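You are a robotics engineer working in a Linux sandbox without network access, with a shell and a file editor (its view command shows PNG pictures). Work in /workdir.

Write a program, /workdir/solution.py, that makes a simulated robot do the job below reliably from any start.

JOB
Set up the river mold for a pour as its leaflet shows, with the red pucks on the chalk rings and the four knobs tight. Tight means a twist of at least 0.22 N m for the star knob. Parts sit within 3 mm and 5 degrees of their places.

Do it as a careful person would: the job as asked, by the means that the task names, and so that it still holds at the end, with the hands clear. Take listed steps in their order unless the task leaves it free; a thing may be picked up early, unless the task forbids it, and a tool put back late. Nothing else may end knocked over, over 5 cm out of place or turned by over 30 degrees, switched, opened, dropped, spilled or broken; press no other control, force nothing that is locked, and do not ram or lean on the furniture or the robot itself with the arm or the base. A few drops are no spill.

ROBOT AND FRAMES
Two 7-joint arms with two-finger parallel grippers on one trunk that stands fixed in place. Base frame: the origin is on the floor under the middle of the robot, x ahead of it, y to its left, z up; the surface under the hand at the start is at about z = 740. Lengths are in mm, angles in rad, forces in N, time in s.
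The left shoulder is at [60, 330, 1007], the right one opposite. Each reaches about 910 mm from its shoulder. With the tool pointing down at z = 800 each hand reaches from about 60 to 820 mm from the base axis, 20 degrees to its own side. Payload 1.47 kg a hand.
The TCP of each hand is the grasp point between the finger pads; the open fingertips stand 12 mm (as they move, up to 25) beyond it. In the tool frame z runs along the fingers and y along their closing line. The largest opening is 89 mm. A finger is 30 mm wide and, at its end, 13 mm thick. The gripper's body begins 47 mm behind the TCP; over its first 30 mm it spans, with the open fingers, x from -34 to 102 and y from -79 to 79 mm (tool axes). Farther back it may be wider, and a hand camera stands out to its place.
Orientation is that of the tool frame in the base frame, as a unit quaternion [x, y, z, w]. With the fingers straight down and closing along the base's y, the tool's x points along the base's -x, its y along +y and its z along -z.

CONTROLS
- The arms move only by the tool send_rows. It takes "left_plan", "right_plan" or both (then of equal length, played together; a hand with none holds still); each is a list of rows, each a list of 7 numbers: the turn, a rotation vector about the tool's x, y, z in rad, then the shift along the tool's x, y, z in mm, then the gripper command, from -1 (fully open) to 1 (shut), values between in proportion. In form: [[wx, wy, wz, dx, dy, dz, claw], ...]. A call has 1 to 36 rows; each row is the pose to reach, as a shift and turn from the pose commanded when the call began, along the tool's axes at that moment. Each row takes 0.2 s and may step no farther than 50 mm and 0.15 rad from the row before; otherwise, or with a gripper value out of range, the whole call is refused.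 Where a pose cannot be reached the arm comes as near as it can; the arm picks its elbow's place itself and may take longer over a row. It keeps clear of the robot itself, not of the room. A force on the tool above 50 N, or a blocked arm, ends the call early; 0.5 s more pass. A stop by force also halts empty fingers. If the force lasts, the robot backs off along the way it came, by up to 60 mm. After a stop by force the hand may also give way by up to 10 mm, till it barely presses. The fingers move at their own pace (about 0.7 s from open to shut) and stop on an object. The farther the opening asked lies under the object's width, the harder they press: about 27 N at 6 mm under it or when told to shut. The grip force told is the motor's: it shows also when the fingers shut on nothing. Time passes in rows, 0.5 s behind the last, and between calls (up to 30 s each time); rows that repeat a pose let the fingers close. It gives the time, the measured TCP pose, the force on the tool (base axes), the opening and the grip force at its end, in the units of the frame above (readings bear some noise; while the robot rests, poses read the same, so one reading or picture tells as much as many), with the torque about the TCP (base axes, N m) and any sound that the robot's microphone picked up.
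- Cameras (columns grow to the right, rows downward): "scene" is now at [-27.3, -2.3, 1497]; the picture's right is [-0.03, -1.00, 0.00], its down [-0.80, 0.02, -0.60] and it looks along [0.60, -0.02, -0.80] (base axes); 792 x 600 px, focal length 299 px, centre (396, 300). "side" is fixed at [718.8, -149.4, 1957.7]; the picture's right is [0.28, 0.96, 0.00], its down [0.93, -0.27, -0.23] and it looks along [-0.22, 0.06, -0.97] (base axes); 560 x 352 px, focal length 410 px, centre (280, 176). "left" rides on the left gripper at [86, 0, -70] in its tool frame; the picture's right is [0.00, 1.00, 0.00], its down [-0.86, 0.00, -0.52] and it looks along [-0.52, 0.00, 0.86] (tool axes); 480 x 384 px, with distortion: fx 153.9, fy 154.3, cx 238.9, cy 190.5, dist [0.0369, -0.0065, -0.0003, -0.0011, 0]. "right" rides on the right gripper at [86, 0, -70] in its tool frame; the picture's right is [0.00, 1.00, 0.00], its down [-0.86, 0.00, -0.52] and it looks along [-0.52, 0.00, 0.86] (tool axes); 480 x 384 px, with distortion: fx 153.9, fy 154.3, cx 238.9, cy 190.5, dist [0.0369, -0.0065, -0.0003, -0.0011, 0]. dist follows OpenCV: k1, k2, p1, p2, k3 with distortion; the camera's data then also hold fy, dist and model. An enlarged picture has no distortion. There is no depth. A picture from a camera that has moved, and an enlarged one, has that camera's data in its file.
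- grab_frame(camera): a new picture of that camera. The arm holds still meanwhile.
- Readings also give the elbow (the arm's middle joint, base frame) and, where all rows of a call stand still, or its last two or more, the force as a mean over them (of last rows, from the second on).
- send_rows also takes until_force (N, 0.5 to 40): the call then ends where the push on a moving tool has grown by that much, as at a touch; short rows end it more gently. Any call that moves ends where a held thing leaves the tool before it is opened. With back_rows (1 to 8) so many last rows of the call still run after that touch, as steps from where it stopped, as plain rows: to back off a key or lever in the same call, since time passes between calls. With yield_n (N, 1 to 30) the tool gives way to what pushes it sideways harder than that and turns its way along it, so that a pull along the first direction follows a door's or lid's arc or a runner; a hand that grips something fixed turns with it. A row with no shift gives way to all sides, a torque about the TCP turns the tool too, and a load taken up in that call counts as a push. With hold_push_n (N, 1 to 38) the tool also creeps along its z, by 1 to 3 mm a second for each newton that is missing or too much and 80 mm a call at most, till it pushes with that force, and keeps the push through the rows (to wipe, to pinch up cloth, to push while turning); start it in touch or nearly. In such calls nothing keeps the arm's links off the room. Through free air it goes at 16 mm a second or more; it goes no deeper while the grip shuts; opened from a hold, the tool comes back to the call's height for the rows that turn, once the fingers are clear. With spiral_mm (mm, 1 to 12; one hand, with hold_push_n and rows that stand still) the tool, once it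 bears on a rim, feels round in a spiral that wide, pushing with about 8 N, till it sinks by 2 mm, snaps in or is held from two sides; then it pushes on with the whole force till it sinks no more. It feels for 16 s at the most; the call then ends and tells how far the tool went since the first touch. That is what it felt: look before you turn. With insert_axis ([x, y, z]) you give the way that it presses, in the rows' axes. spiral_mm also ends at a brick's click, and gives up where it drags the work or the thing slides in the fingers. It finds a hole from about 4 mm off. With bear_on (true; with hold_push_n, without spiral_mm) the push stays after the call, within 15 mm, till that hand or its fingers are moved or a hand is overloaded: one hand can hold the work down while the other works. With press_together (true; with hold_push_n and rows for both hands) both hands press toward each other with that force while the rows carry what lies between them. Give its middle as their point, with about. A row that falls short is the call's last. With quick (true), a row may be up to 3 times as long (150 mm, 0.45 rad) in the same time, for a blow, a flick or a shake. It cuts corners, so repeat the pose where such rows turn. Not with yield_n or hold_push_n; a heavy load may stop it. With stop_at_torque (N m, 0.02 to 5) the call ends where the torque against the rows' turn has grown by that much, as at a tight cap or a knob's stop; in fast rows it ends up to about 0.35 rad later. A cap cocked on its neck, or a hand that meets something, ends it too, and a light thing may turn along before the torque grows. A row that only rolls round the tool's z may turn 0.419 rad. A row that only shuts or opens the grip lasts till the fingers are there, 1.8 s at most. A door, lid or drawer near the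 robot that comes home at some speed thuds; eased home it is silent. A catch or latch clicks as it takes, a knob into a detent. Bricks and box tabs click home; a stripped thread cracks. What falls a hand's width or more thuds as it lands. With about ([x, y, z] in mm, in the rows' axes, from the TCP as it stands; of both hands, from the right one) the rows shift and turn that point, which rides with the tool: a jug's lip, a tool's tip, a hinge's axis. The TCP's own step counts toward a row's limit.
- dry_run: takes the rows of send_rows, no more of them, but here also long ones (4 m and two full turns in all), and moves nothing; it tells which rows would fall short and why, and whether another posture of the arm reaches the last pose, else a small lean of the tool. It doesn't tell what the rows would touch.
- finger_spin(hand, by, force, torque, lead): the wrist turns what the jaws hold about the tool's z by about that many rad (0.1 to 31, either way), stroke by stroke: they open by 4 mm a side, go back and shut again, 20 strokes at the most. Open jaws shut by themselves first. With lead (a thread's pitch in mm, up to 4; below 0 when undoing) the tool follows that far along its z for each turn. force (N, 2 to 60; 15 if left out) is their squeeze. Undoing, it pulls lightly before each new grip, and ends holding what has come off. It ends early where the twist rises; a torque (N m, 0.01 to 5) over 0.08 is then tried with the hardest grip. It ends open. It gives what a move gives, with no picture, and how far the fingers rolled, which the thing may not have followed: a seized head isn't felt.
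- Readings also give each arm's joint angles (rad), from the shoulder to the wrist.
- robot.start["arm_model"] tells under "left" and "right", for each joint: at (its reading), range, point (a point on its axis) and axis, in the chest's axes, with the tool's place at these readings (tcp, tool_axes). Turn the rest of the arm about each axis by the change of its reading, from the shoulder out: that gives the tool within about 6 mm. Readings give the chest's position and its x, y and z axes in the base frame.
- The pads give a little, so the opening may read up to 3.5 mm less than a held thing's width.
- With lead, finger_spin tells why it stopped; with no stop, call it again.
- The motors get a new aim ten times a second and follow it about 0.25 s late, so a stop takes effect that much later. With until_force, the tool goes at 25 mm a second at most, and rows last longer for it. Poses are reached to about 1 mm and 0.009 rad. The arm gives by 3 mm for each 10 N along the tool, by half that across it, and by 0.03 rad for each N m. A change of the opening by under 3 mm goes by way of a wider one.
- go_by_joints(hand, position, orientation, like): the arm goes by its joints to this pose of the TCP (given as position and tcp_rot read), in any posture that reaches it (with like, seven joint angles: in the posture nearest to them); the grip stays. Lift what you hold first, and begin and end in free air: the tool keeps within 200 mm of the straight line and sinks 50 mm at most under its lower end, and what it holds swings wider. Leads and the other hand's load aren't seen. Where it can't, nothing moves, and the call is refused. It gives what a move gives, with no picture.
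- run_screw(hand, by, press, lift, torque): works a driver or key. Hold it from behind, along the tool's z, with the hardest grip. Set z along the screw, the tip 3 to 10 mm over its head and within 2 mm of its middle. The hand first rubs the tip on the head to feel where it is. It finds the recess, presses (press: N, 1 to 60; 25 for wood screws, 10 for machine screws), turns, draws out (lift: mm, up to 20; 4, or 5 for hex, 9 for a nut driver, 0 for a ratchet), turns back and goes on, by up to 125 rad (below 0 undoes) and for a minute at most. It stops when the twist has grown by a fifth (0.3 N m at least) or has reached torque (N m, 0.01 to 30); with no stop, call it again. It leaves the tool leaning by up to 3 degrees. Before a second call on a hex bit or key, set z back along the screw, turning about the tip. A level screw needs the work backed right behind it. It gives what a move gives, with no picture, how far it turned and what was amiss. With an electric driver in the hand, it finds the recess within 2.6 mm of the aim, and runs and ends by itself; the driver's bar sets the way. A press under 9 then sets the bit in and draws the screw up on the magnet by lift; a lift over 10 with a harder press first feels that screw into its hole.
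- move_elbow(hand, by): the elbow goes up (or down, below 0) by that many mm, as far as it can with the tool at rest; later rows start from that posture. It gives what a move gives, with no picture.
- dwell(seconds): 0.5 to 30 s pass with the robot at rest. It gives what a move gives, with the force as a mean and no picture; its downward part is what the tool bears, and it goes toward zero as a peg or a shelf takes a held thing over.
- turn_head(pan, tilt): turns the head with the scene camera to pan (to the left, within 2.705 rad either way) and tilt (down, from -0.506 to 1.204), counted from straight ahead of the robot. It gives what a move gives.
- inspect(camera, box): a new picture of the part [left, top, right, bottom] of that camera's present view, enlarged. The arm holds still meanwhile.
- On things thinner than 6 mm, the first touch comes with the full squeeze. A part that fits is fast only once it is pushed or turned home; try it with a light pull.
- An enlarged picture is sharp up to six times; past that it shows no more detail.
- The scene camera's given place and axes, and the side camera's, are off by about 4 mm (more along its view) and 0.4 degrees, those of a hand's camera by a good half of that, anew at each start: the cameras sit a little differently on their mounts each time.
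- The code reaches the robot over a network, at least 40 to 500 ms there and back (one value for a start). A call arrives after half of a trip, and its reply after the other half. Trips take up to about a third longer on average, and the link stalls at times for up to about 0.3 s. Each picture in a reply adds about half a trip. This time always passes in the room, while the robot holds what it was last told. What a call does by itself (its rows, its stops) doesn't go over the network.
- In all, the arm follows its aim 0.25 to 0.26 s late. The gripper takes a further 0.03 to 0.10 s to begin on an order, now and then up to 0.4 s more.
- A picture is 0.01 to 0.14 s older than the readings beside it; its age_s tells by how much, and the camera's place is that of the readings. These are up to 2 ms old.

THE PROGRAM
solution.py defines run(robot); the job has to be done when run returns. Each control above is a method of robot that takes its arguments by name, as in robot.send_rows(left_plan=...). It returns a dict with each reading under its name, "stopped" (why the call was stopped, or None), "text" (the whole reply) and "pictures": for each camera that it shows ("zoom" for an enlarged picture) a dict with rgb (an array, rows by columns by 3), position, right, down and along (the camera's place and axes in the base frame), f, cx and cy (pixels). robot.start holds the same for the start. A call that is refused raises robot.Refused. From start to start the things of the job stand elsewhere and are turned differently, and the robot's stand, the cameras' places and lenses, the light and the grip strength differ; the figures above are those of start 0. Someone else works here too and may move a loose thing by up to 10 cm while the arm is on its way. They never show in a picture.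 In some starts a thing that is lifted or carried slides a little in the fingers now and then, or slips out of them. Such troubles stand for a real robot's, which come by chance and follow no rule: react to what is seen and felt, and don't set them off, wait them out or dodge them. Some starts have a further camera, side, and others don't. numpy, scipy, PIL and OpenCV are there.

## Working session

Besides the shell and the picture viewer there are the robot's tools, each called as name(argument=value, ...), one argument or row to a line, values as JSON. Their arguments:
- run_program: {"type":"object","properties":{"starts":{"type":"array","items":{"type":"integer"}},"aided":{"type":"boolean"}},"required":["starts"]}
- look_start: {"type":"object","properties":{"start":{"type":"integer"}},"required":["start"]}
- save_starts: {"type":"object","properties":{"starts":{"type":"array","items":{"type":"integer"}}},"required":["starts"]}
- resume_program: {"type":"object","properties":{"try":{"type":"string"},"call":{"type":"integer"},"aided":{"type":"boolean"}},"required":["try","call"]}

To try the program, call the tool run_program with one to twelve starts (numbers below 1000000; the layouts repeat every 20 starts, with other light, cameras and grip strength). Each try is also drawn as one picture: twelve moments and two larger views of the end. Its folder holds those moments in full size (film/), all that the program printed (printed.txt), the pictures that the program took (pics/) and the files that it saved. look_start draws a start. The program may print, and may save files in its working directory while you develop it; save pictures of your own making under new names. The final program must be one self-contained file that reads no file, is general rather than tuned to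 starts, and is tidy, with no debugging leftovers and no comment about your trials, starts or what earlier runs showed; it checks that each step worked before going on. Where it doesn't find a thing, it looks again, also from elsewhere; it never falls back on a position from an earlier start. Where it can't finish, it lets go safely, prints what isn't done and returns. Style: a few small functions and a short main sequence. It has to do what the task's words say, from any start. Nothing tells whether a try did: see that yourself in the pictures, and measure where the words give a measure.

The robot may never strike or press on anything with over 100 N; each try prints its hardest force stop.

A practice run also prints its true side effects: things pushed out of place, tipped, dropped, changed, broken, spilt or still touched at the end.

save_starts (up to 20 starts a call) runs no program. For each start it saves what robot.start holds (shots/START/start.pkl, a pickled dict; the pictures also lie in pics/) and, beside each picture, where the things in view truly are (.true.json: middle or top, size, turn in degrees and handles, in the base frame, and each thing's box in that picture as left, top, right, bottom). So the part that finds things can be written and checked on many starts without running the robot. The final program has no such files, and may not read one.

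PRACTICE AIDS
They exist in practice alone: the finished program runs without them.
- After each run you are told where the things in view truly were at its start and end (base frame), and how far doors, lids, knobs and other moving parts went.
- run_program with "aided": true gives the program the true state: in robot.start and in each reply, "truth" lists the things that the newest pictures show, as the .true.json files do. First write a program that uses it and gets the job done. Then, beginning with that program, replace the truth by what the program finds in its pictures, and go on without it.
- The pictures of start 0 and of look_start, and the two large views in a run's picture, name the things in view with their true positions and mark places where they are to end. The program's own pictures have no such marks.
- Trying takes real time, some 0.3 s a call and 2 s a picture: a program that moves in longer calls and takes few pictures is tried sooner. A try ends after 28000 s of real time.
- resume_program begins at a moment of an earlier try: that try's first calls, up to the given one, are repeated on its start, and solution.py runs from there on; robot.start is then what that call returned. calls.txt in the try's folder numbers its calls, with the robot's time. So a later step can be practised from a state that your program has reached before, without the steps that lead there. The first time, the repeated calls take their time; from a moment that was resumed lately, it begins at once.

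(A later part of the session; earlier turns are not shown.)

```bash
cd /workdir; cat src/d_bench.py
```

```text
# ---------------------------------------------------------------- the bench

WORK_AREA = ((250, 900), (-780, 620))
STUDS = [(x, y) for y in (75, -75) for x in (90, -90)]
SAFE_Z = TABLE + 123
SURE = 0.6


class Part:
    def __init__(self, shape, frame):
        self.shape, self.frame, self.is_seated = shape, frame, False

    def corners(self, margin=0.0):
        return self.shape.corners(self.frame, margin)

    @property
    def has_toppled(self):
        return tilt_of(self.frame) > (0.7 if self.shape.is_long else 0.1)

    @property
    def is_overturned(self):
        return tilt_of(self.frame) > 2.2


class Bench:
    """What is known of the mold and of the parts, and the ways to look at them."""

    def __init__(self, robot):
        self.robot = robot
        self.arms = [Arm(robot, "left"), Arm(robot, "right")]
        self.head, self.head_frame = Camera(robot, "scene"), None
        self.plate, self.studs, self.leaflet, self.parts = None, [], None, []
        self.last_seen, self.setbacks = collections.defaultdict(list), collections.Counter()

    @property
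    def mold(self):
        return self.plate.frame

    def things(self, but=None):
        return [thing for thing in (self.plate, *self.studs, *self.parts) if thing is not but]

    def solids(self, but=None):
        return [thing.shape.solid(thing.frame) for thing in self.things(but)]

    def clearance(self, points, but=None):
        """How far the points keep from the things on the table and from the leaning leaflet."""
        low, high = points.min(axis=0) - ROOMY, points.max(axis=0) + ROOMY
        near = [t for t in self.things(but)
                if norm(np.clip(t.frame[:3, 3], low, high) - t.frame[:3, 3]) < math.hypot(*t.shape.half, t.shape.height)]
        return min([t.shape.clearance(t.frame, points) for t in near] + [self.off_leaflet(points).min()])

    def off_leaflet(self, points):
        """How far each point keeps from the leaflet."""
        if self.leaflet is None:
            return np.full(len(points), ROOMY)
        along, behind, above = carry_points(inverse(self.leaflet), points).T
        return np.maximum(np.abs(along) - 215, 0.5 * above - 0.87 * (behind + 22)).clip(max=ROOMY)

    def aloft(self, tool, load=()):
        """The tool's pose straight above, where the hand and its load (points in its frame) clear everything."""
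        points = np.vstack([[(x, 0, 25) for x in (-15, 15)], *load])
        return raised(tool, max(0, SAFE_Z - carry_points(tool, points)[:, 2].min()))

    def way_is_clear(self, arm, start, end, load=()):
        points = np.vstack([hand_points(60), *load])
        way = [arm.drawn_in(arm.between(start, end, share)) for share in np.linspace(0.1, 0.9, 9)]
        return all(self.off_leaflet(carry_points(tool, points)).min() > 15 for tool in way)

    def rise(self, arm, load=()):
        """Lifts the hand till it and its load are clear of everything; tells whether nothing stopped it."""
        top = self.aloft(arm.pose, load)
        height = top[2, 3] - arm.pose[2, 3]
        if height < 3:
            return True
        if arm.posture(top, 8) is None and height > 50 and not arm.move(raised(arm.pose, 45)):
            return False
        return arm.move(arm.drawn_in(top))

    def park(self, *arms):
        for arm in arms or self.arms:
            if not arm.parked and not arm.task:
                self.rise(arm)
                arm.parked = arm.swing(pointing_down((250, 560 * arm.sign, 1000), 0))

    def head_view(self, points):
        picture = self.head.shoot(self.head_frame, points)
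        picture.frame, picture.arm_solids = self.head_frame, [solid for arm in self.arms for solid in arm.solids()]
        return picture

    def look_around(self, site, radius):
        """Pictures of a site on the table from two sides with a hand camera, and with the head."""
        points = [(site[0] + x, site[1] + y, TABLE + 20) for x, y in circle(radius, count=8)]
        arm, other = sorted(self.arms, key=lambda arm: norm(arm.shoulder[:2] - site[:2]))
        self.park(other)
        self.rise(arm)
        pictures = []
        for turn in (PI / 2, -PI / 2):
            x, y = site[:2] - arm.shoulder[:2]
            arm.swing(pointing_down((*site[:2], TABLE + 240), math.atan2(y, x) + turn))
            pictures.append(arm.look(points))
        self.park(arm)
        return pictures + [self.head_view(points)]

    def survey_views(self):
        self.park()
        (x0, x1), (y0, y1) = WORK_AREA
        return [self.head_view(list(itertools.product((x0, x1), (y - 30, y + (y1 - y0) / 3 + 30), (TABLE, TABLE + 45))))
                for y in np.linspace(y0, y1, 4)[:-1]]

    def find_plate(self):
        """Finds the base plate with the head, turning it further if need be."""
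        for pan in (-0.1, 0.2, -0.4):
            self.robot.turn_head(pan=pan, tilt=0.93)
            self.head_frame = Picture(self.robot.grab_frame(camera="scene")["pictures"]["scene"]).given
            pictures = self.survey_views()
            guesses = candidates(PLATE, pictures, ((330, 720), (-400, 300)), TABLE + PLATE.height)[:2]
            fits = [fit(PLATE, guess @ flat(yaw=yaw), (3, 3, 3, 0.005, 0.005, 0.02), pictures)
                    for guess in guesses for yaw in (0, PI)]
            frame, share = max(fits, key=lambda entry: entry[1], default=(None, 0))
            if share > SURE:
                self.plate = Part(PLATE, flat(*frame[:2, 3], TABLE + PLATE.height, yaw_of(frame)))
                return
        raise Trouble("the base plate is not to be seen")

    def plate_views(self, arm):
        """The hand camera's given pose and the plate as seen from it, with the wrist turned four ways."""
        views = []
        toward = self.mold[:3, 3] - arm.shoulder
        for turn in (2.4, 0.8, -0.8, -2.4):
            yaw = math.atan2(toward[1], toward[0]) + turn
            arm.swing(pointing_down(self.mold[:3, 3] + (0, 0, 150), yaw))
            picture = arm.look(self.plate.corners(15))
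            frame, share = fit(PLATE, self.mold, (5, 5, 4, 0.006, 0.006, 0.015), [picture])
            frame, share = fit(PLATE, frame, (1.5, 1.5, 1.5, 0.005, 0.005, 0.005), [picture])
            DBG.fit('cal', PLATE, frame, share, [picture], arm.solids())  #DBG
            if share > SURE:
                views.append((picture.given, inverse(picture.frame) @ frame))
                white = np.median(top_colours(PLATE, frame, [picture]), axis=0) * arm.camera.white
        if len(views) < 3:
            raise Trouble(f"the {arm.side} hand camera does not show the base plate")
        arm.camera.white = white
        self.park(arm)
        return views

    def calibrate(self):
        """Works out where the plate truly is and how the cameras sit on their mounts."""
        views = [self.plate_views(arm) for arm in self.arms]
        reading, mounting = np.repeat([0.5, 0.0015], 3), np.repeat([2.0, 0.0035], 3)

        def misses(x):
            mold = self.mold @ flat(x[0], x[1], 0, x[2])
            return np.concatenate([offset(nudged(given, mount), mold @ inverse(seen)) / reading
                                   for mount, own in zip((x[3:9], x[9:]), views) for given, seen in own]
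                                  + [x[3:9] / mounting, x[9:] / mounting])

        x = least_squares(misses, np.zeros(15), x_scale=np.r_[1, 1, 0.003, mounting, mounting]).x
        DBG.say('calibration', x * np.r_[1, 1, 1000, 1, 1, 1, 1000, 1000, 1000, 1, 1, 1, 1000, 1000, 1000], misses(x).reshape(-1, 6).std(0))  #DBG
        self.plate.frame = self.mold @ flat(x[0], x[1], 0, x[2])
        for arm, mount in zip(self.arms, (x[3:9], x[9:])):
            arm.camera.mount = nudged(np.eye(4), mount)
        self.studs = [Part(shape, self.mold @ flat(x, y, shape.height)) for x, y in STUDS for shape in (STUD, NUT)]
        picture = self.head_view(self.plate.corners(25))
        for spread in ((6, 6, 5, 0.008, 0.008, 0.012), (2, 2, 4, 0.01, 0.01, 0.005)):
            frame, share = fit(PLATE, self.mold, spread, [picture], self.solids(self.plate))
            picture.frame = self.head_frame = self.mold @ inverse(frame) @ picture.frame
        DBG.fit('head', PLATE, self.mold, share, [picture], self.solids(self.plate))  #DBG
        DBG.say('mold', self.mold[:3, 3], yaw_of(self.mold), 'head', offset(picture.given, self.head_frame) * [1, 1, 1, 1000, 1000, 1000])  #DBG
        if share < SURE:
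            raise Trouble("the head camera does not show the base plate")
        self.head.white = np.median(top_colours(PLATE, self.mold, [picture]), axis=0) * self.head.white

    def is_free(self, shape, frame, but=None, room=-3):
        """Whether a part could be there with that much room beside it."""
        points, outward = carry_points(frame, shape.skin[:, :3]), shape.skin[:, 3:] @ frame[:3, :3].T
        sides = (points[:, 2] > points[:, 2].min() + 3) & (np.abs(outward[:, 2]) < 0.5)
        return all(self.clearance((points + by * outward)[sides], but) > 0 for by in np.arange(room, -4, -7))

    def search(self, shape, pictures, area):
        """The poses, best first, of unknown parts of this shape that stand on the table or where one was last."""
        solids, found, count = self.solids(), [], self.missing(shape)
        guesses = self.last_seen[shape][-1:] + candidates(shape, pictures, area, TABLE + shape.height)
        guesses = (guess for guess in guesses if self.is_free(shape, guess))
        for guess in itertools.islice(guesses, count + 6):
            frame, share = settle(shape, guess, pictures, solids)
            if shape is LONG_WALL:
                side = max((frame, frame @ flat(yaw=PI)), key=lambda way: spot_contrast(shape, way, pictures, solids))
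                frame, share = settle(shape, side, pictures, solids)
            found.append((likeness(shape, frame, share, pictures, solids), frame))
        DBG.say('search', shape.name, ' '.join(f'{q:.2f}({g[0,3]:.0f},{g[1,3]:.0f},{np.degrees(yaw_of(g)):.0f})' for q, g in sorted(found, key=lambda entry: -entry[0])[:count + 3]))  #DBG
        return [frame for sureness, frame in sorted(found, key=lambda entry: -entry[0]) if sureness > SURE]

    def survey(self):
        """Looks over the table with the head: forgets the parts that have gone, and adds those that stand on it."""
        pictures = self.survey_views()
        if self.leaflet is None:
            x, y = self.mold[:2, 3]
            feet = candidates(LEAFLET_FOOT, pictures, ((x + 200, x + 420), (y - 250, y + 250)), TABLE)
            self.leaflet = next((foot @ flat(yaw=PI) for foot in feet if abs(yaw_of(foot) - PI / 2) < 0.4), None)
        for part in [part for part in self.parts if not (part.is_seated and part.shape in (BAR, KNOB))]:
            self.review(part, pictures)
        for shape in KIT:
            self.add_standing(shape, pictures, WORK_AREA)

    def review(self, part, pictures):
        """Notes it if the pictures show that a part has been moved, or that a long wall leans in its groove."""
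        shape, solids = part.shape, self.solids(part)
        rim = carry_points(part.frame, np.c_[shape.rim.data, np.zeros(shape.rim.n)])
        if np.any([picture.sees(rim, solids) for picture in pictures], axis=0).mean() < 0.7:
            return
        leans = (0, 0.1, 0.19, 0.36) if shape is LONG_WALL and part.is_seated else (0,)
        guesses = [part.frame @ pose((0, 0, -shape.height), (lean, 0, 0)) @ flat(z=shape.height) for lean in leans]
        frame, share = max((settle(shape, guess, pictures, solids) for guess in guesses), key=lambda entry: entry[1])
        sureness = share if part.has_toppled else likeness(shape, frame, share, pictures, solids)
        shift = offset(part.frame, frame)[:3] * ((0, 1, 0) if shape in WALLS and part.is_seated else 1)
        DBG.say('review', part.shape.name, 'seated' if part.is_seated else 'loose', round(share, 2), round(sureness, 2), six(offset(part.frame, frame)))  #DBG
        if sureness < (0.3 if part.is_seated or tilt_of(part.frame) > 0.1 else 0.5):
            self.forget(part)
        elif share > SURE and norm(shift) > 2.5:
            part.frame, part.is_seated = frame, False

    def forget(self, part):
        self.parts = [other for other in self.parts if other is not part]
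        self.last_seen[part.shape].append(part.frame)

    def loose(self, shape):
        return [part for part in self.parts if part.shape is shape and not part.is_seated]

    def missing(self, shape):
        return KIT[shape] - sum(part.shape is shape for part in self.parts)

    def add_standing(self, shape, pictures, area):
        for frame in self.search(shape, pictures, area) if self.missing(shape) else ():
            if self.missing(shape) and self.is_free(shape, frame):
                self.parts.append(Part(shape, frame))

    def locate(self, shape, pictures, site, radius):
        """The likeliest pose of a part that lies near the site, and how sure that is."""
        solids, rated = self.solids(), []
        for score, guess in hunt(shape, pictures, self.things(), self.off_leaflet, site, radius):
            for frame in (guess, shape.flipped(guess)):
                for play in (2.5, 1.0):
                    frame, share = fit(shape, frame, (play, play, play, *0.8 * play / shape.levers), pictures, solids)
                skin = carry_points(frame, np.vstack([shape.skin[:, :3], shape.points]))
                gap = min(self.clearance(skin), skin[:, 2].min() - TABLE)
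                marks = spot_contrast(shape, frame, pictures, [*solids, shape.solid(frame)]) if shape in (SLAB, LEVEL) else 0
                sureness = share * (1 + min(marks, 0.3)) + 0.4 * score - 0.03 * max(0, abs(gap) - 3)
                rated.append((sureness * (self.clearance((frame @ shape.middle)[None, :3, 3]) > 0), frame))
                DBG.rated = rated  #DBG
        sureness, frame = max(rated, key=lambda entry: entry[0])
        return at_rest(shape, frame), sureness

    def add_fallen(self, shape, pictures, site):
        """Adds a part that lies near the site in any pose, if a closer look bears it out."""
        DBG.hunt(self, shape, pictures, site)  #DBG
        frame, sureness = self.locate(shape, pictures, site, 220)
        DBG.fit('far', shape, frame, sureness, pictures, self.solids())  #DBG
        if sureness > 0.35:
            site = (frame @ shape.middle)[:2, 3]
            pictures = self.look_around(site, norm(shape.half) + 40)
            frame, sureness = self.locate(shape, pictures, site, 25)
            DBG.fit('near', shape, frame, sureness, pictures, self.solids())  #DBG
            DBG.say('hunted', shape.name, round(sureness, 2), (frame @ shape.middle)[:3, 3], round(tilt_of(frame), 2), DBG.k)  #DBG
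            if sureness > SURE:
                self.parts.append(Part(shape, frame))

    def find(self, shape):
        """Looks with the hand cameras for parts that the head does not show: where one was last, then all over."""
        last = [self.mold @ flat(160), *self.last_seen[shape]][-1][:2, 3]
        sites = sorted(np.array(list(itertools.product((400, 660), (-560, -280, 0, 280, 500))), float), key=lambda site: norm(site - last))
        for site in [last, *sites]:
            if self.missing(shape):
                pictures = self.look_around(site, 220)
                self.add_standing(shape, pictures, site[:, None] + (-220, 220))
            if self.missing(shape):
                self.add_fallen(shape, pictures, site)

    def take_stock(self):
        self.survey()
        for shape in KIT:
            self.find(shape)

    def register(self, arm, pictures):
        """Corrects the arm's pose, and that of its pictures, by where these show the base plate."""
        spread = (0.7, 0.7, 0.7, 0.002, 0.002, 0.002)
        frame, share = fit(PLATE, self.mold, spread, pictures, self.solids(self.plate))
        DBG.fit('reg', PLATE, frame, share, pictures, self.solids(self.plate))  #DBG
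        if share > 0.4:
            correction = self.mold @ inverse(frame)
            arm.pose = correction @ arm.pose
            for picture in pictures:
                picture.frame = correction @ picture.frame
```

```bash
cd /workdir; cat src/e_1plan.py
```

```text
# ---------------------------------------------------------------- choosing a move

GROOVE, POCKET, WALL_TOP, THREAD = 6.0, 5.5, 38.0, 7.0
SLAB_GAP = 19.0
SLAB_WIDTHS = ((30, 46.7), (39, 46.6), (47, 46.4), (56, 46.4), (-36, 37), (-44, 35), (-52, 36.3))
LEANS = (0.25, 0.5, 0.75, 0.9)
MEETING = (430, 0, TABLE + 205)


class Seat:
    """A place for a part. It is let go at the landing; the last entry mm of its way there are narrow."""

    def __init__(self, frame, entry=0.0, shift=(0, 0, 0), play=(3, 3, 5)):
        self.frame, self.entry, self.landing, self.play = frame, entry, frame @ pose(shift), np.array(play)

    def has(self, part, slack=1.0):
        """Whether the part is in this place."""
        shift = carry_points(inverse(self.frame), part.frame[:3, 3])
        turn = wrap(yaw_of(part.frame) - yaw_of(self.frame), part.shape.period) if part.shape.is_long else 0
        return norm(shift / self.play) < slack and max(abs(turn), tilt_of(part.frame)) < 0.06 * slack


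def seats_for(bench, shape):
    """Where the leaflet shows the parts of this shape."""
    mold, sides = bench.mold, (1, -1)
    if shape is LONG_WALL:
        return [Seat(mold @ flat(66 * s, 0, WALL_TOP, s * PI / 2), GROOVE) for s in sides]
    if shape is SHORT_WALL:
        return [Seat(mold @ flat(0, 136 * s, WALL_TOP), shape.height) for s in sides]
    if shape is SLAB:
        return [Seat(mold @ flat(36.4 * s, 0, 22, s * PI / 2), WALL_TOP, (0, SLAB_GAP, 0), (2.8, 1.5, 6)) for s in sides]
    if shape is PUCK:
        slabs = [nudged(seat.frame, sum((offset(seat.frame, part.frame) for part in bench.parts if part.shape is SLAB
                                         and seat.has(part, 3)), np.zeros(6)) * (0.5, 0.5, 0, 0, 0, 0.5))
                 for seat in seats_for(bench, SLAB)]
        return [Seat(slab @ flat(x, -8.3, 22), WALL_TOP - 22, play=(2, 2, 6)) for slab in slabs for x in (75, -75)]
    if shape is BAR:
        return [Seat(mold @ flat(0, 75 * s, 60), STUD.height - 44) for s in sides]
    if shape is KNOB:
        return [Seat(mold @ flat(x, y, 80), STUD.height - 60 - THREAD, (0, 0, THREAD), (5, 5, 5)) for x, y in STUDS]
    return [Seat(mold @ flat(-93, 0, shape.height - POCKET), POCKET - 2.5, (0, 0, 2.5))]


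def empty_seats(bench, shape):
    seated = [part for part in bench.parts if part.shape is shape and part.is_seated]
    return [seat for seat in seats_for(bench, shape) if not any(seat.has(part, 5) for part in seated)]


class Hold:
    """A way to grip a part: the fingertips' pose in its frame, its width there, and how deep they reach."""

    def __init__(self, tips, width, depth, cost=0.0):
        self.tool, self.width, self.depth, self.cost = tips @ pose((0, 0, -tip_beyond(width))), width, depth, cost


def top_hold(width, depth, x=0.0, y=0.0, yaw=0.0, lean=0.0, cost=0.0):
    tips = flat(x, y, -depth, yaw) @ pose((11 * math.sin(lean), 0, 15 * math.sin(lean)), (PI, 0, 0))
    return Hold(tips @ pose(turn=(0, lean, 0)), width, depth, cost + 8 * lean)


def holds_for(shape, lean=0.0):
    """Holds from the top. A lean is for far parts, and for the level, so that the knuckles pass the knobs."""
    def depth(upright):
        return min(shape.height - 3, 28) if lean else upright

    if shape in WALLS:
        return [top_hold(12, depth(deep), x, 0, yaw, lean, abs(x) / 12 + (24 - deep))
                for x, deep in ((0, 24), (15, 24), (-15, 24), (30, 24), (-30, 24), (0, 12)) for yaw in (0, PI)]
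    if shape is SLAB:
        return [top_hold(width, depth(deep), x, width / 2 - 23.4, yaw, lean, abs(x) / 30 + (17 - deep) / 3)
                for x, width in SLAB_WIDTHS for yaw in (0, PI) for deep in (17, 12)]
    if shape is BAR:
        return [top_hold(26, depth(12.5), x, lean=lean, cost=abs(x) / 12) for x in (0, 20, -20, 40, -40)]
    if shape is KNOB:
        return [top_hold(35, depth(13), yaw=yaw, lean=lean) for yaw in np.arange(6) * PI / 15]
    if shape is PUCK:
        return [top_hold(26, depth(13), x, lean=lean, cost=abs(x) / 3) for x in (0, 4, -4)]
    return [top_hold(26, 10.5, lean=lean or 0.43)]


def touches_for(part):
    """Holds that only bear on the part from straight above, to drag it."""
    shape = part.shape
    middle, points = (part.frame @ shape.middle)[:2, 3], carry_points(part.frame, shape.points)
    top = points[norm(points[:, :2] - middle) < 45, 2].max()
    tips = [pointing_down((*middle, top), yaw_of(part.frame) + turn) for turn in (PI / 2, -PI / 2)]
    return [Hold(inverse(part.frame) @ frame, 50 * shape.is_long, 0) for frame in tips]


def facing_holds(shape, face):
    """Holds from a part's top (face 1) or bottom (face -1) that leave room for a hand from the other face."""
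    if shape is SLAB:
        depth, places = 17, [(x, width / 2 - 23.4, yaw, width) for x, width in SLAB_WIDTHS for yaw in (0, PI)]
    else:
        depth = shape.height / 2 - 1
        places = [(0, 0, yaw, 26 + 9 * face * (shape is KNOB)) for yaw in np.arange(6) * PI / 15]
    z, downward = face * (shape.height / 2 - depth), pose(turn=(PI * (face > 0), 0, 0))
    return [Hold(shape.middle @ flat(x, y, z, yaw) @ downward, width, depth, abs(x) / 10) for x, y, yaw, width in places]


def side_holds(shape):
    """Holds on a long part that lies on its side; they leave its middle to the other hand."""
    depth = min(2 * shape.half[1] - 3, 20)
    return [Hold(shape.middle @ pose((x, side * (shape.half[1] - depth), 0), (side * PI / 2, 0, 0)) @ flat(yaw=yaw),
                 shape.height, depth) for x in (45, -45) for side in (1, -1) for yaw in (0, PI)]


def turning_holds(shape):
    """Holds on the middle of a round part, about which the hand turns it up."""
    leans = (-0.6, -0.3, 0, 0.3, 0.6, 0.9, 1.05)
    return [Hold(shape.middle @ flat(yaw=yaw) @ pose(turn=(PI, 0, 0)) @ pose(turn=(0, lean, 0)) @ pose((0, 0, past)),
                 holds_for(shape)[0].width, 22, (5 - past) / 2)
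            for yaw in np.arange(0, shape.period or 0.1, 0.32) for lean in leans for past in (5, 3, 1.5, 0)]


def same_ways(shape, frame):
    """The poses in which the shape looks as it does in this one."""
    ways = [frame @ flat(yaw=yaw) for yaw in np.arange(0, 2 * PI - 0.01, shape.period or PI / 18)]
    return ways + [shape.flipped(way) for way in ways if shape in TWO_FACED and tilt_of(frame) > 1]


class Stance:
    """An arm's hold on a part at one place, with the opening at which the fingers pass and what it costs."""

    def __init__(self, bench, arm, part, frame, hold, plays):
        self.arm, self.frame, self.hold, self.cost = arm, frame, hold, math.inf
        self.tool = frame @ hold.tool
        wrist = carry_points(self.tool, (0, 0, -WRIST_DROP))
        is_steep = self.tool[2, 2] < (-0.45 if hold.depth else -0.99) or self.tool[2, 3] > SAFE_Z + 50
        joints = arm.posture(raised(self.tool, 35), 9) if is_steep else None
        if joints is None or abs(joints[6]) > PI - 0.4 or norm(wrist[:2] - arm.shoulder[:2] * (1, -1)) < 250:
            return
        self.roll = joints[6]
        for play in plays:
            points = carry_points(self.tool, hand_points(hold.width + 2 * play))
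            room = bench.clearance(points, part) if points[:, 2].min() > TABLE + 1.5 else 0
            cost = 4 * max(0, 5 - min(room, play)) ** 2 / 9 + max(0, 10 - room) / 10
            if room > 1 and cost < self.cost:
                self.cost, self.opening = cost, hold.width + 2 * play
        self.cost += 0.5 * (arm.posture(raised(self.tool, 60), 35) is None) + 5 * abs(self.tool[2, 1])


class Move:
    """Takes a part from one stance to another: at a seat, at a free spot, or by the other hand, which
    carries it to one of the onward spots."""

    def __init__(self, part, pick, place, seat, onward=()):
        self.part, self.pick, self.place, self.seat = part, pick, place, seat
        self.arm, self.hold, self.in_hand, self.onward = pick.arm, pick.hold, None, onward
        facing = place.tool[0, 0] if part.shape not in (LONG_WALL, SLAB) else 1
        self.cost = pick.cost + place.cost + self.hold.cost + 0.25 * abs(pick.roll - place.roll) + 0.7 * (1 - facing)

    @property
    def starts_in_seat(self):
        """Whether the part need not be lifted: a wall that leans in its groove, or a knob on its stud."""
        is_guided = self.seat and self.seat.entry and self.part.shape in (*WALLS, KNOB)
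        return is_guided and Seat(self.seat.frame, play=(0.8, 3, 1.3)).has(self.part, 7)

    @property
    def load(self):
        return self.part.shape.corners(inverse(self.hold.tool))


def stances(bench, arm, part, frame, hold, plays=(7, 5, 3)):
    """The arm's stances with this hold on a part in this pose."""
    found = [Stance(bench, arm, part, way, hold, plays) for way in same_ways(part.shape, frame)]
    return [stance for stance in found if stance.cost < math.inf]


def moves_to(bench, part, seats, holds):
    """The moves that take the part to one of the seats."""
    moves = []
    for arm, hold in itertools.product(bench.arms, holds):
        picks = stances(bench, arm, part, part.frame, hold)
        for seat in seats if picks else ():
            for place in stances(bench, arm, part, seat.landing, hold, (2.6,)):
                moves += [Move(part, pick, place, seat) for pick in picks
                          if hold.depth or abs(wrap(yaw_of(pick.frame) - yaw_of(place.frame))) < 0.15]
    return moves


def free_spots(bench, part):
    """Places in and around the mold where the part can stand for a while with room about it."""
    shape, spots = part.shape, []
    if shape in WALLS:
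        spots += [(0, y, 0, yaw) for y in ((0,) if shape is LONG_WALL else (-50, 0, 50)) for yaw in (PI / 2, -PI / 2)]
    spots += [(x, y * side, -PLATE.height, yaw) for x in (-70, 0, 70) for y in (225, 290) for side in (1, -1)
              for yaw in ((0, PI / 2, PI) if shape.is_long else (0,))]
    for x, y, z, yaw in spots:
        frame = bench.mold @ flat(x, y, z + shape.height, yaw)
        if bench.is_free(shape, frame, part, 18):
            yield Seat(frame)


def spots_beside(bench, part):
    """Places nearby to which the part can be dragged."""
    for angle in np.arange(8) * PI / 4:
        for distance in (8, 16, 24, 32, 40):
            frame = flat(distance * math.cos(angle), distance * math.sin(angle)) @ part.frame
            if not bench.is_free(part.shape, frame, part, 3 * (distance > 8)):
                break
            if distance in (24, 40) and frame[0, 3] > bench.mold[0, 3] - PLATE.half[0]:
                yield Seat(frame)


@contextlib.contextmanager
def supposing(part, frame):
    home, part.frame = part.frame, frame
    yield
    part.frame = home


def useful(part, spots, onward):
    """The spots, best first, from which there are onward moves for the part."""
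    costs = {}
    for spot in list(spots):
        with supposing(part, spot.frame):
            costs[spot] = min((move.cost for move in onward()), default=math.inf)
    return sorted((spot for spot in costs if costs[spot] < math.inf), key=costs.get)


def offers(bench, part, spots):
    """Moves that hold out a part which lies on its side or its top, so that its top faces the other hand."""
    holds, angle = (facing_holds(part.shape, -1), PI / 2) if part.is_overturned else (side_holds(part.shape), PI / 4)
    for arm, hold in itertools.product(bench.arms, holds):
        frame = pose(MEETING, (-arm.sign * angle, 0, 0)) @ pointing_down((0, 0, 0), 0) @ inverse(hold.tool)
        for pick in stances(bench, arm, part, part.frame, hold) if tilt_of(frame) < angle + 0.1 else ():
            yield Move(part, pick, Stance(bench, arm, part, frame, hold, (7,)), None, spots)


def takeovers(bench, offer):
    """The other hand's moves that take the offered part, clear of the giving hand's fingers."""
    shape, giver = offer.part.shape, offer.arm
    holds = facing_holds(shape, 1) if giver.pose[2, 2] > -0.3 else holds_for(shape)
    for move in moves_to(bench, offer.part, offer.onward, holds):
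        is_beside = abs(move.pick.tool[0, 3] - giver.pose[0, 3]) > 55
        is_across = abs(move.pick.tool[:3, 1] @ giver.pose[:3, 1]) < 0.12
        if move.arm is not giver and (is_beside or is_across):
            yield move


def can_be_dragged(bench, part):
    lies_low = part.corners()[:, 2].min() < bench.mold[2, 3] + 3 and (part.has_toppled or part.shape not in WALLS)
    return lies_low and moves_to(bench, part, [Seat(part.frame)], touches_for(part))


def detours(bench, part):
    """Lists of moves, the plainest first, that bring the part to where a hand can take it to a seat."""
    shape, seats = part.shape, empty_seats(bench, part.shape)
    spots = useful(part, free_spots(bench, part), lambda: moves_to(bench, part, seats, holds_for(shape)))

    def lifts(places):
        if not part.has_toppled:
            return moves_to(bench, part, places, holds_for(shape))
        if shape.is_long or part.is_overturned:
            return offers(bench, part, spots)
        return moves_to(bench, part, [Seat(spot.frame, shift=(0, 0, 6)) for spot in spots[:4]], turning_holds(shape))

    yield lifts(spots)
    beside = list(spots_beside(bench, part)) if can_be_dragged(bench, part) else []
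    for spot in useful(part, beside, lambda: lifts(seats + spots[:2])):
        yield moves_to(bench, part, [spot], touches_for(part))
    for lean in LEANS:
        yield moves_to(bench, part, spots, holds_for(shape, lean))
    if tilt_of(part.frame) > 0.1:
        yield moves_to(bench, part, [spot for spot in beside if apart(spot.frame, part.frame) > 30], touches_for(part))


def vacant_seats(bench, part):
    """The part's empty seats in which no other loose part lies in the way."""
    others = [other for other in bench.parts if not other.is_seated and other is not part]
    body = part.shape.skin[:, :3] - 2 * part.shape.skin[:, 3:]
    return [seat for seat in empty_seats(bench, part.shape)
            if all(other.shape.clearance(other.frame, carry_points(seat.landing, body)) > 0 for other in others)]


def direct_moves(bench, parts):
    """Lists of moves to the seats; a slab that lies in the mold already is drawn against its wall."""
    shape = parts[0].shape
    for part, seat in itertools.product(parts, empty_seats(bench, shape)):
        if shape is SLAB and Seat(seat.frame, play=(8, 26, 8)).has(part):
            lag = 1 + apart(part.frame, seat.frame) / 13
            yield moves_to(bench, part, [Seat(seat.frame, shift=(0, -lag, 0))], touches_for(part))
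    yield [move for part in parts if not part.has_toppled
           for move in moves_to(bench, part, vacant_seats(bench, part), holds_for(shape))]


def first_move(bench, *lists):
    """The best move with a clear way, from the first list that has one; after setbacks, not always the same."""
    for moves in itertools.chain(*lists):
        for move in sorted(moves, key=lambda move: move.cost + bench.setbacks[move.part.shape] * random.random()):
            load = move.load
            if bench.way_is_clear(move.arm, bench.aloft(move.pick.tool, load), bench.aloft(move.place.tool, load), load):
                return move
    return None


def within_reach(bench, part):
    return any(stances(bench, arm, part, part.frame, hold)
               for lean in (0, *LEANS) for hold in holds_for(part.shape, lean) for arm in bench.arms)


def is_covered(bench, part):
    return not bench.is_free(part.shape, raised(part.frame, 12), part)


def choose_move(bench, shape):
    """The next move for a part of this shape. Another part goes first if it has fallen on the mold, or if the
    move would shut it in."""
    parts = [part for part in bench.loose(shape) if not is_covered(bench, part)] or bench.loose(shape)
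    if not parts:
        raise Trouble(f"a {shape.name} is not to be found")
    others = [part for part in bench.parts if not part.is_seated and part.shape is not shape]
    strays = [part for part in others if part.corners()[:, 2].max() > bench.mold[2, 3] + WALL_TOP + 10]
    move = first_move(bench, *[detours(bench, part) for part in strays], direct_moves(bench, parts),
                      *[detours(bench, part) for part in parts])
    if move is None:
        raise Trouble(f"no hand finds a way to bring a {shape.name} to its place")
    with supposing(move.part, move.place.frame):
        shut_in = [part for part in bench.parts if not part.is_seated and part is not move.part
                   and apart(part.frame, move.place.frame) < 320 and not within_reach(bench, part)]
    return first_move(bench, *[detours(bench, part) for part in shut_in if within_reach(bench, part)]) or move
```

```bash
cd /workdir; cat src/e_2handle.py src/f_main.py
```

```text
# ---------------------------------------------------------------- handling a part

TWIST, PITCH = 0.32, 1.25


def travel(bench, arm, target, load=()):
    """Takes the hand up and over to above the target, with the other hand out of the way."""
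    bench.park(*[other for other in bench.arms if other is not arm])
    above = bench.aloft(target, load)
    if not bench.rise(arm, load):
        raise Trouble("a hand was stopped as it rose")
    if not len(load) and not bench.way_is_clear(arm, arm.pose, above):
        bench.park(arm)
    if not arm.swing(above):
        raise Trouble("a hand was stopped on its way")


def sight(bench, arm, part, play):
    """Makes sure, with the hand camera, that the part is still where it was seen."""
    picture = arm.look(part.corners(8 + 3 * play))
    frame, share = settle(part.shape, part.frame, [picture], bench.solids(part), play)
    DBG.fit('sight', part.shape, frame, share, [picture], bench.solids(part))  #DBG
    DBG.say('sight', part.shape.name, round(share, 2), six(offset(part.frame, frame)), DBG.k)  #DBG
    if share < (0.45 if part.shape.is_long and not part.has_toppled else 0.3):
        raise Trouble(f"a {part.shape.name} is not where it was")
    part.frame = frame


def grasp(bench, move):
    """Brings the fingers round the part, from above it, and shuts them."""
    arm, part, hold = move.arm, move.part, move.hold
    part.frame = move.pick.frame
    arm.open_to(move.pick.opening + 6)
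    sight(bench, arm, part, 3.0)
    arm.move(backed(part.frame @ hold.tool, hold.depth + 8), until_force=5)
    sight(bench, arm, part, 1.5)
    arm.open_to(move.pick.opening)
    arm.move(part.frame @ hold.tool, until_force=4)
    DBG.say('at grasp', six(offset(part.frame @ hold.tool, arm.pose)))  #DBG
    if arm.stopped and offset(arm.pose, part.frame @ hold.tool)[2] > 3:
        raise Trouble(f"the fingers did not get down to a {part.shape.name}")
    arm.open_to(0)
    DBG.say('width', arm.width)  #DBG
    arm.task, move.in_hand = move, inverse(hold.tool)
    if abs(arm.width - hold.width + 1) > 5:
        let_go(move)
        raise Trouble(f"the fingers missed a {part.shape.name}")


def take_hold(bench, move):
    travel(bench, move.arm, backed(move.pick.tool, move.hold.depth + 8))
    grasp(bench, move)


def lift(move):
    if not move.arm.move(raised(move.arm.pose, 25), pace=8):
        raise Trouble(f"a {move.part.shape.name} did not come along with the hand")


def measure(bench, arm, part, anchor, play, variants=()):
    """Fits the part to pictures of the hand camera and the head; the anchor gives the guess of its pose."""
    shape, part.frame = part.shape, anchor()
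    pictures = [arm.look(bench.plate.corners(8)), arm.look(part.corners(14))]
    bench.register(arm, pictures)
    pictures = [pictures[1], bench.head_view(part.corners(14))]
    closing, fits = np.abs(arm.pose[:3, 1] @ part.frame[:3, :3]), []
    for play, variant in [(play, flat()), (5, flat()), *[(3, variant) for variant in variants]]:
        if shape.is_long:
            turns = 0.0007, *np.maximum(closing[1:], 0.4) * play / shape.half[0]
        else:
            turns = 0.002, 0.002, 0.04 * play * shape.period + 0.001
        fits.append(fit(shape, anchor() @ variant, (play, play, play, *turns), pictures, bench.solids(part)))
    part.frame, share = max(fits, key=lambda entry: entry[1] + 0.05 * (entry is fits[0]))
    DBG.fit('watch', part.shape, part.frame, share, pictures, bench.solids(part))  #DBG
    DBG.note = f'{fits[0][1]:.2f} {share:.2f} moved {six(offset(anchor(), part.frame))} {DBG.k}'  #DBG
    return share


def watch(bench, move, play=1.0):
    """Measures how the part sits in the fingers; gives the height of its highest point over its landing."""
    arm, part = move.arm, move.part
    if not arm.is_holding:
        raise Trouble(f"a {part.shape.name} has slipped from the fingers")
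    tool = move.hold.tool
    pivots = [tool @ pose(turn=(0, angle, 0)) @ inverse(tool) for angle in (-0.24, -0.12, 0.12, 0.24)]
    measure(bench, arm, part, lambda: arm.pose @ move.in_hand, play, pivots if play > 1 and part.shape.is_long else ())
    DBG.say('watch', DBG.note, 'off', six(offset(move.place.frame, part.frame)))  #DBG
    move.in_hand = inverse(arm.pose) @ part.frame
    return (part.corners()[:, 2] - part.shape.corners(move.place.frame)[:, 2]).max()


def steer(move, height, pace=25.0):
    """Brings the held part to that height over its landing, or as far as it goes without a push."""
    move.arm.move(raised(move.place.frame, height) @ inverse(move.in_hand), pace, until_force=4)


def jiggle(move):
    """Bears lightly on the held part and moves it about its place, so that it finds its way in."""
    arm, frame, size = move.arm, move.part.frame, move.part.shape.half[0]
    level = raised(move.place.frame, frame[2, 3] - move.place.frame[2, 3])
    turns = np.arange(1, 31) / 30
    sway = 1.5 * np.sin(turns * PI) ** 0.5
    poses = [level @ flat(r * math.cos(a), r * math.sin(a), 0, min(r / size, 0.015) * math.sin(0.6 * a))
             for r, a in zip(sway, turns * 8 * PI)]
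    arm.rows([offset(arm.pose, way @ inverse(move.in_hand)) for way in poses], hold_push_n=3.5,
             insert_axis=(-arm.pose[2, :3]).tolist())


def insert(bench, move):
    """Lowers the held part from above its seat into it; tells whether it went in."""
    for attempt in range(3):
        if attempt:
            jiggle(move)
            watch(bench, move)
        steer(move, -2, pace=3 if move.seat.entry < 20 else 25)
        if watch(bench, move) < (min(2.6, move.seat.entry / 2) or 6):
            return True
    return False


def aim(bench, move):
    """Nothing guides a puck: it is stood on the slab, where its height is known, till it is on its ring."""
    arm, part, ring = move.arm, move.part, move.place.frame
    for attempt in range(6):
        steer(move, -4, pace=2)
        watch(bench, move)
        ray = part.frame[:3, 3] - (arm.pose @ HAND_CAMERA)[:3, 3]
        part.frame = pose(ray * (ring[2, 3] - part.frame[2, 3]) / ray[2]) @ part.frame
        move.in_hand = inverse(arm.pose) @ part.frame
        DBG.say('aim', (part.frame - ring)[:3, 3])  #DBG
        if apart(part.frame, ring) < 1 + attempt / 5:
            return
        steer(move, 3)


def set_down(bench, move):
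    """Carries the held part to its landing."""
    travel(bench, move.arm, move.place.tool, move.load)
    watch(bench, move, 2)
    for _ in range(3):
        steer(move, move.seat.entry + 6)
        watch(bench, move)
        if insert(bench, move):
            return
    raise Trouble(f"a {move.part.shape.name} does not go into its place")


def let_go(move):
    arm = move.arm
    arm.open_to(move.place.opening)
    arm.task = None
    arm.move(backed(arm.pose, move.hold.depth + 12), pace=8)
    arm.move(raised(arm.pose, 25))


def hand_over(bench, offer):
    """Gives the held part to the other hand, which takes it from the top; gives that hand's move."""
    giver, part = offer.arm, offer.part
    travel(bench, giver, offer.place.tool, offer.load)
    watch(bench, offer, 2)
    move = first_move(bench, [takeovers(bench, offer)])
    if move is None:
        raise Trouble(f"the other hand cannot take over a {part.shape.name}")
    move.arm.swing(backed(move.pick.tool, 160))
    move.arm.move(backed(move.pick.tool, 80))
    grasp(bench, move)
    let_go(offer)
    giver.move(backed(giver.pose, 80))
    return move


def drag(bench, move):
    """Draws a part along with the fingertips on its top."""
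    arm, part, hold = move.arm, move.part, move.hold
    part.frame = move.pick.frame
    travel(bench, arm, move.pick.tool)
    arm.open_to(hold.width)
    arm.move(raised(part.frame @ hold.tool, 25), until_force=4)
    sight(bench, arm, part, 2.0)
    arm.move(raised(part.frame @ hold.tool, -3), until_force=3)
    step = offset(arm.pose, move.place.frame @ inverse(part.frame) @ arm.pose) * (1, 1, 0, 0, 0, 1)
    arm.rows([np.zeros(6)] * 3 + [step * (i + 1) / 12 for i in range(12)], hold_push_n=6)
    part.frame = move.place.frame
    arm.move(raised(arm.pose, 45), pace=10)
    sight(bench, arm, part, 5.0)


def tighten(bench, move):
    """Screws the held knob down till it resists with the twist asked for."""
    arm = move.arm
    for attempt in range(6):
        arm.read(arm.robot.finger_spin(hand=arm.side, by=31, force=15, torque=TWIST, lead=PITCH))
        arm.opening = arm.width
        DBG.say('spin', arm.pose[:3, 3], arm.stopped)  #DBG
        if arm.stopped:
            break
    if "twist" not in (arm.stopped or ""):
        raise Trouble("a knob does not get tight")


def check(bench, move):
    """Measures where the part has come to rest, and notes whether that is in its place."""
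    part, level = move.part, move.seat.frame[2, 3]
    if part.has_toppled and not move.hold.depth:
        return
    guess = raised(part.frame, level - move.seat.landing[2, 3])
    share = measure(bench, move.arm, part, lambda: guess, 1.5, [flat(yaw=-0.42), flat(yaw=0.42)] if part.shape is KNOB else ())
    DBG.say('check', DBG.note, 'off', six(offset(move.place.frame, part.frame)), 'at', part.frame[:3, 3])  #DBG
    if share < 0.4 or part.has_toppled:
        raise Trouble(f"a {part.shape.name} does not stand upright where it was let go")
    if abs(part.frame[2, 3] - level) < 5 and tilt_of(part.frame) < 0.06:
        part.frame = flat(*part.frame[:2, 3], level, yaw_of(part.frame))
    part.is_seated = any(seat.has(part) for seat in empty_seats(bench, part.shape))


# ---------------------------------------------------------------- the job

MOST_MOVES, MOST_SETBACKS = 60, 12
FINISH = {PUCK: aim, KNOB: tighten}


def carry_out(bench, move):
    """Makes the move; gives the move that ends it, which is the other hand's if that took over."""
    if not move.hold.depth:
        drag(bench, move)
        return move
    take_hold(bench, move)
    if not move.starts_in_seat:
        lift(move)
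        move = move if move.seat else hand_over(bench, move)
        set_down(bench, move)
    elif move.part.shape in WALLS:
        insert(bench, move)
    if move.seat.entry and move.part.shape in FINISH:
        FINISH[move.part.shape](bench, move)
    let_go(move)
    return move


def put_aside(bench, move):
    """Sets a held part down where it came from or on a free spot; failing that, on whatever lies below it."""
    arm = move.arm
    places = [move.pick] if move.pick.frame[2, 3] < SAFE_Z else [
        place for spot in free_spots(bench, move.part) for place in stances(bench, arm, move.part, spot.frame, move.hold)]
    for place in places[:1]:
        move.place, move.seat = place, Seat(place.frame)
        with contextlib.suppress(Trouble, bench.robot.Refused):
            return set_down(bench, move)
    if arm.is_holding:
        arm.move(raised(arm.pose, TABLE + 25 - arm.pose[2, 3]), until_force=4)


def recover(bench, move):
    """Empties the hands safely after a trouble, and looks over the table again."""
    for task in sorted((arm.task for arm in bench.arms if arm.task), key=lambda task: task is move):
        if task.arm.is_holding and not all(arm.task for arm in bench.arms):
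            put_aside(bench, task)
        task.part.frame = task.arm.pose @ task.in_hand
        let_go(task)
    DBG.say('part at', move.part.frame[:3, 3])  #DBG
    bench.forget(move.part)
    bench.take_stock()


def next_shape(bench):
    """The first shape, in the leaflet's order, that still has an empty seat."""
    return next((shape for shape in list(KIT)[:STAGES] if empty_seats(bench, shape)), None)


def assemble(bench):
    """Seats one part after another, and looks over the table again once the slabs, the pucks or all are in."""
    for _ in range(MOST_MOVES):
        shape = next_shape(bench)
        if shape is None or sum(bench.setbacks.values()) > MOST_SETBACKS:
            return
        DBG.save(bench, shape.name)  #DBG
        move = choose_move(bench, shape)
        DBG.say('MOVE' if move.hold.depth else 'MOVE drag', move.part.shape.name, move.arm.side, move.part.frame[:3, 3], round(tilt_of(move.part.frame), 2), '->', move.place.frame[:3, 3], round(move.cost, 1))  #DBG
        try:
            check(bench, carry_out(bench, move))
        except (Trouble, bench.robot.Refused) as trouble:
            print(f"Trying again: {trouble}.")
            DBG.say('TROUBLE', trouble)  #DBG
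            bench.setbacks[move.part.shape] += 1
            recover(bench, move)
        if shape in (SLAB, PUCK, LEVEL) and next_shape(bench) is not shape:
            bench.take_stock()


def run(robot):
    bench = Bench(robot) if not RESUME else DBG.load(robot, RESUME)
    try:
        if not RESUME:
            bench.find_plate()
            bench.calibrate()
        bench.take_stock()
        assemble(bench)
    except (Trouble, robot.Refused) as trouble:
        print(f"Stopped: {trouble}.")
        DBG.say('GIVE UP', trouble)  #DBG
    DBG.save(bench, 'end')  #DBG
    with contextlib.suppress(Trouble, robot.Refused):
        bench.park()
    for shape, count in KIT.items():
        undone = count - sum(part.shape is shape and part.is_seated for part in bench.parts)
        if undone:
            print(f"Not done: {shape.name}, {undone} of {count} not in place.")
```

```bash
cd /workdir; ls runs | tail -20; cat dev/log.sh dev/sum.sh dev/ed.py; grep -n -B8 -A6 "on its way" runs/024*5*/log.txt | cut -c1-260 | head -80
```

```text
019_start4
020_start0
021_start0
022_start1
023_start12
023_start14
023_start2
023_start5
023_start7
023_start9
024_start1
024_start11
024_start14
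024_start16
024_start3
024_start5
024_start8
024_start9
x_cases
x_near
#!/bin/bash
d=$(ls -d /workdir/runs/$1 2>/dev/null || ls -d /workdir/runs/$1* | head -1); f=$d/log.txt; [ -f $f ] || f=$d/printed.txt
grep -v -e SAVED -e search $f | sed 's/stopped in row//; s/; the commanded pose is now the measured one//; s/  */ /g; s/the left tool went since the first touch/went/; s/the right tool went since the first touch/went/; s/it sank and bears again, or is held from two sides/sank/' | cut -c1-200
#!/bin/bash
for d in /workdir/runs/$1*; do echo "== $(basename $d)"; grep -E "DROP|TROUBLE|hunted|GIVE|TRUTH|REFUSED|MOVE.*\] (0\.[1-9]|[1-9])[0-9.]* ->" $d/log.txt | grep -v "on purpose" | sed 's/  */ /g; s/^\[[0-9]*s //' | cut -c1-150; done
def sub(name, *pairs):
    p='/workdir/src/'+name; s=open(p).read()
    for a,b in zip(pairs[::2],pairs[1::2]):
        assert s.count(a)==1,(name,a,s.count(a))
        s=s.replace(a,b)
    open(p,'w').write(s)
def block(name, start, end, new):
    p='/workdir/src/'+name; s=open(p).read()
    i=s.index(start); j=s.index(end,i+1) if end else len(s)
    open(p,'w').write(s[:i]+new+s[j:])
378-[1015s #769] at grasp [-0.1 -0.3 -1.3 -2.  -2.   2.5]
379-[1016s #770] width 18.1
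380-[1022s #773] watch 0.51 0.51 moved [-0.3 -0.6  2.6  0.1  0.  -3.1] 217 off [-0.2 -1.1  2.6 -1.  -0.9 -4.3]
381-[1027s #779] sight knob 0.52 [-0.1  0.9 -0.1 70.   7.7  0.1] 218
382-[1031s #781] sight knob 0.52 [ -0.1   0.6   0.3 -40.8  -4.5  -0.1] 219
383-[1033s #784] at grasp [ 0.5 -0.2  0.6  3.2 -2.3 -1.9]
384-[1035s #785] width 35.0
385-[1045s #792]    > right stopped (right hand): the force on the tool passed its limit at 66 N (the readings are from after the stop); the commanded pose is now the measured one [-0.1, 3.4, 3.5] [0.04, 0.11, -0.12]
386:[1045s #792] TROUBLE a hand was stopped on its way
387-[1050s #794] watch 0.63 0.63 moved [ 0.2  0.6  0.3 -0.1 -0.1 -0.1] 221 off [ -0.9   0.7 122.5  -0.1  -0.6   3.7]
388-[1056s #798] watch 0.59 0.59 moved [ 0.  -0.1 -0.2 -0.1 -0.1  0.4] 223 off [-0.7 -0.2  5.5 -1.4 -2.8 -3.1]
389-[1058s #802] watch 0.61 0.61 moved [-0.4 -0.  -0.4 -0.2 -0.   2.1] 225 off [ 0.6  0.1 -0.3 -1.3 -1.2 -3.3]
390-[1062s #808] part at [394.82 146.   759.66]
391-[1068s #811] review long wall seated 0.85 0.83 [-0.1 -0.7 -0.   0.   0.   1.1]
392-[1068s #811] review short wall seated 0.89 0.89 [ 1.  -0.3  0.   0.   0.  -2. ]
```

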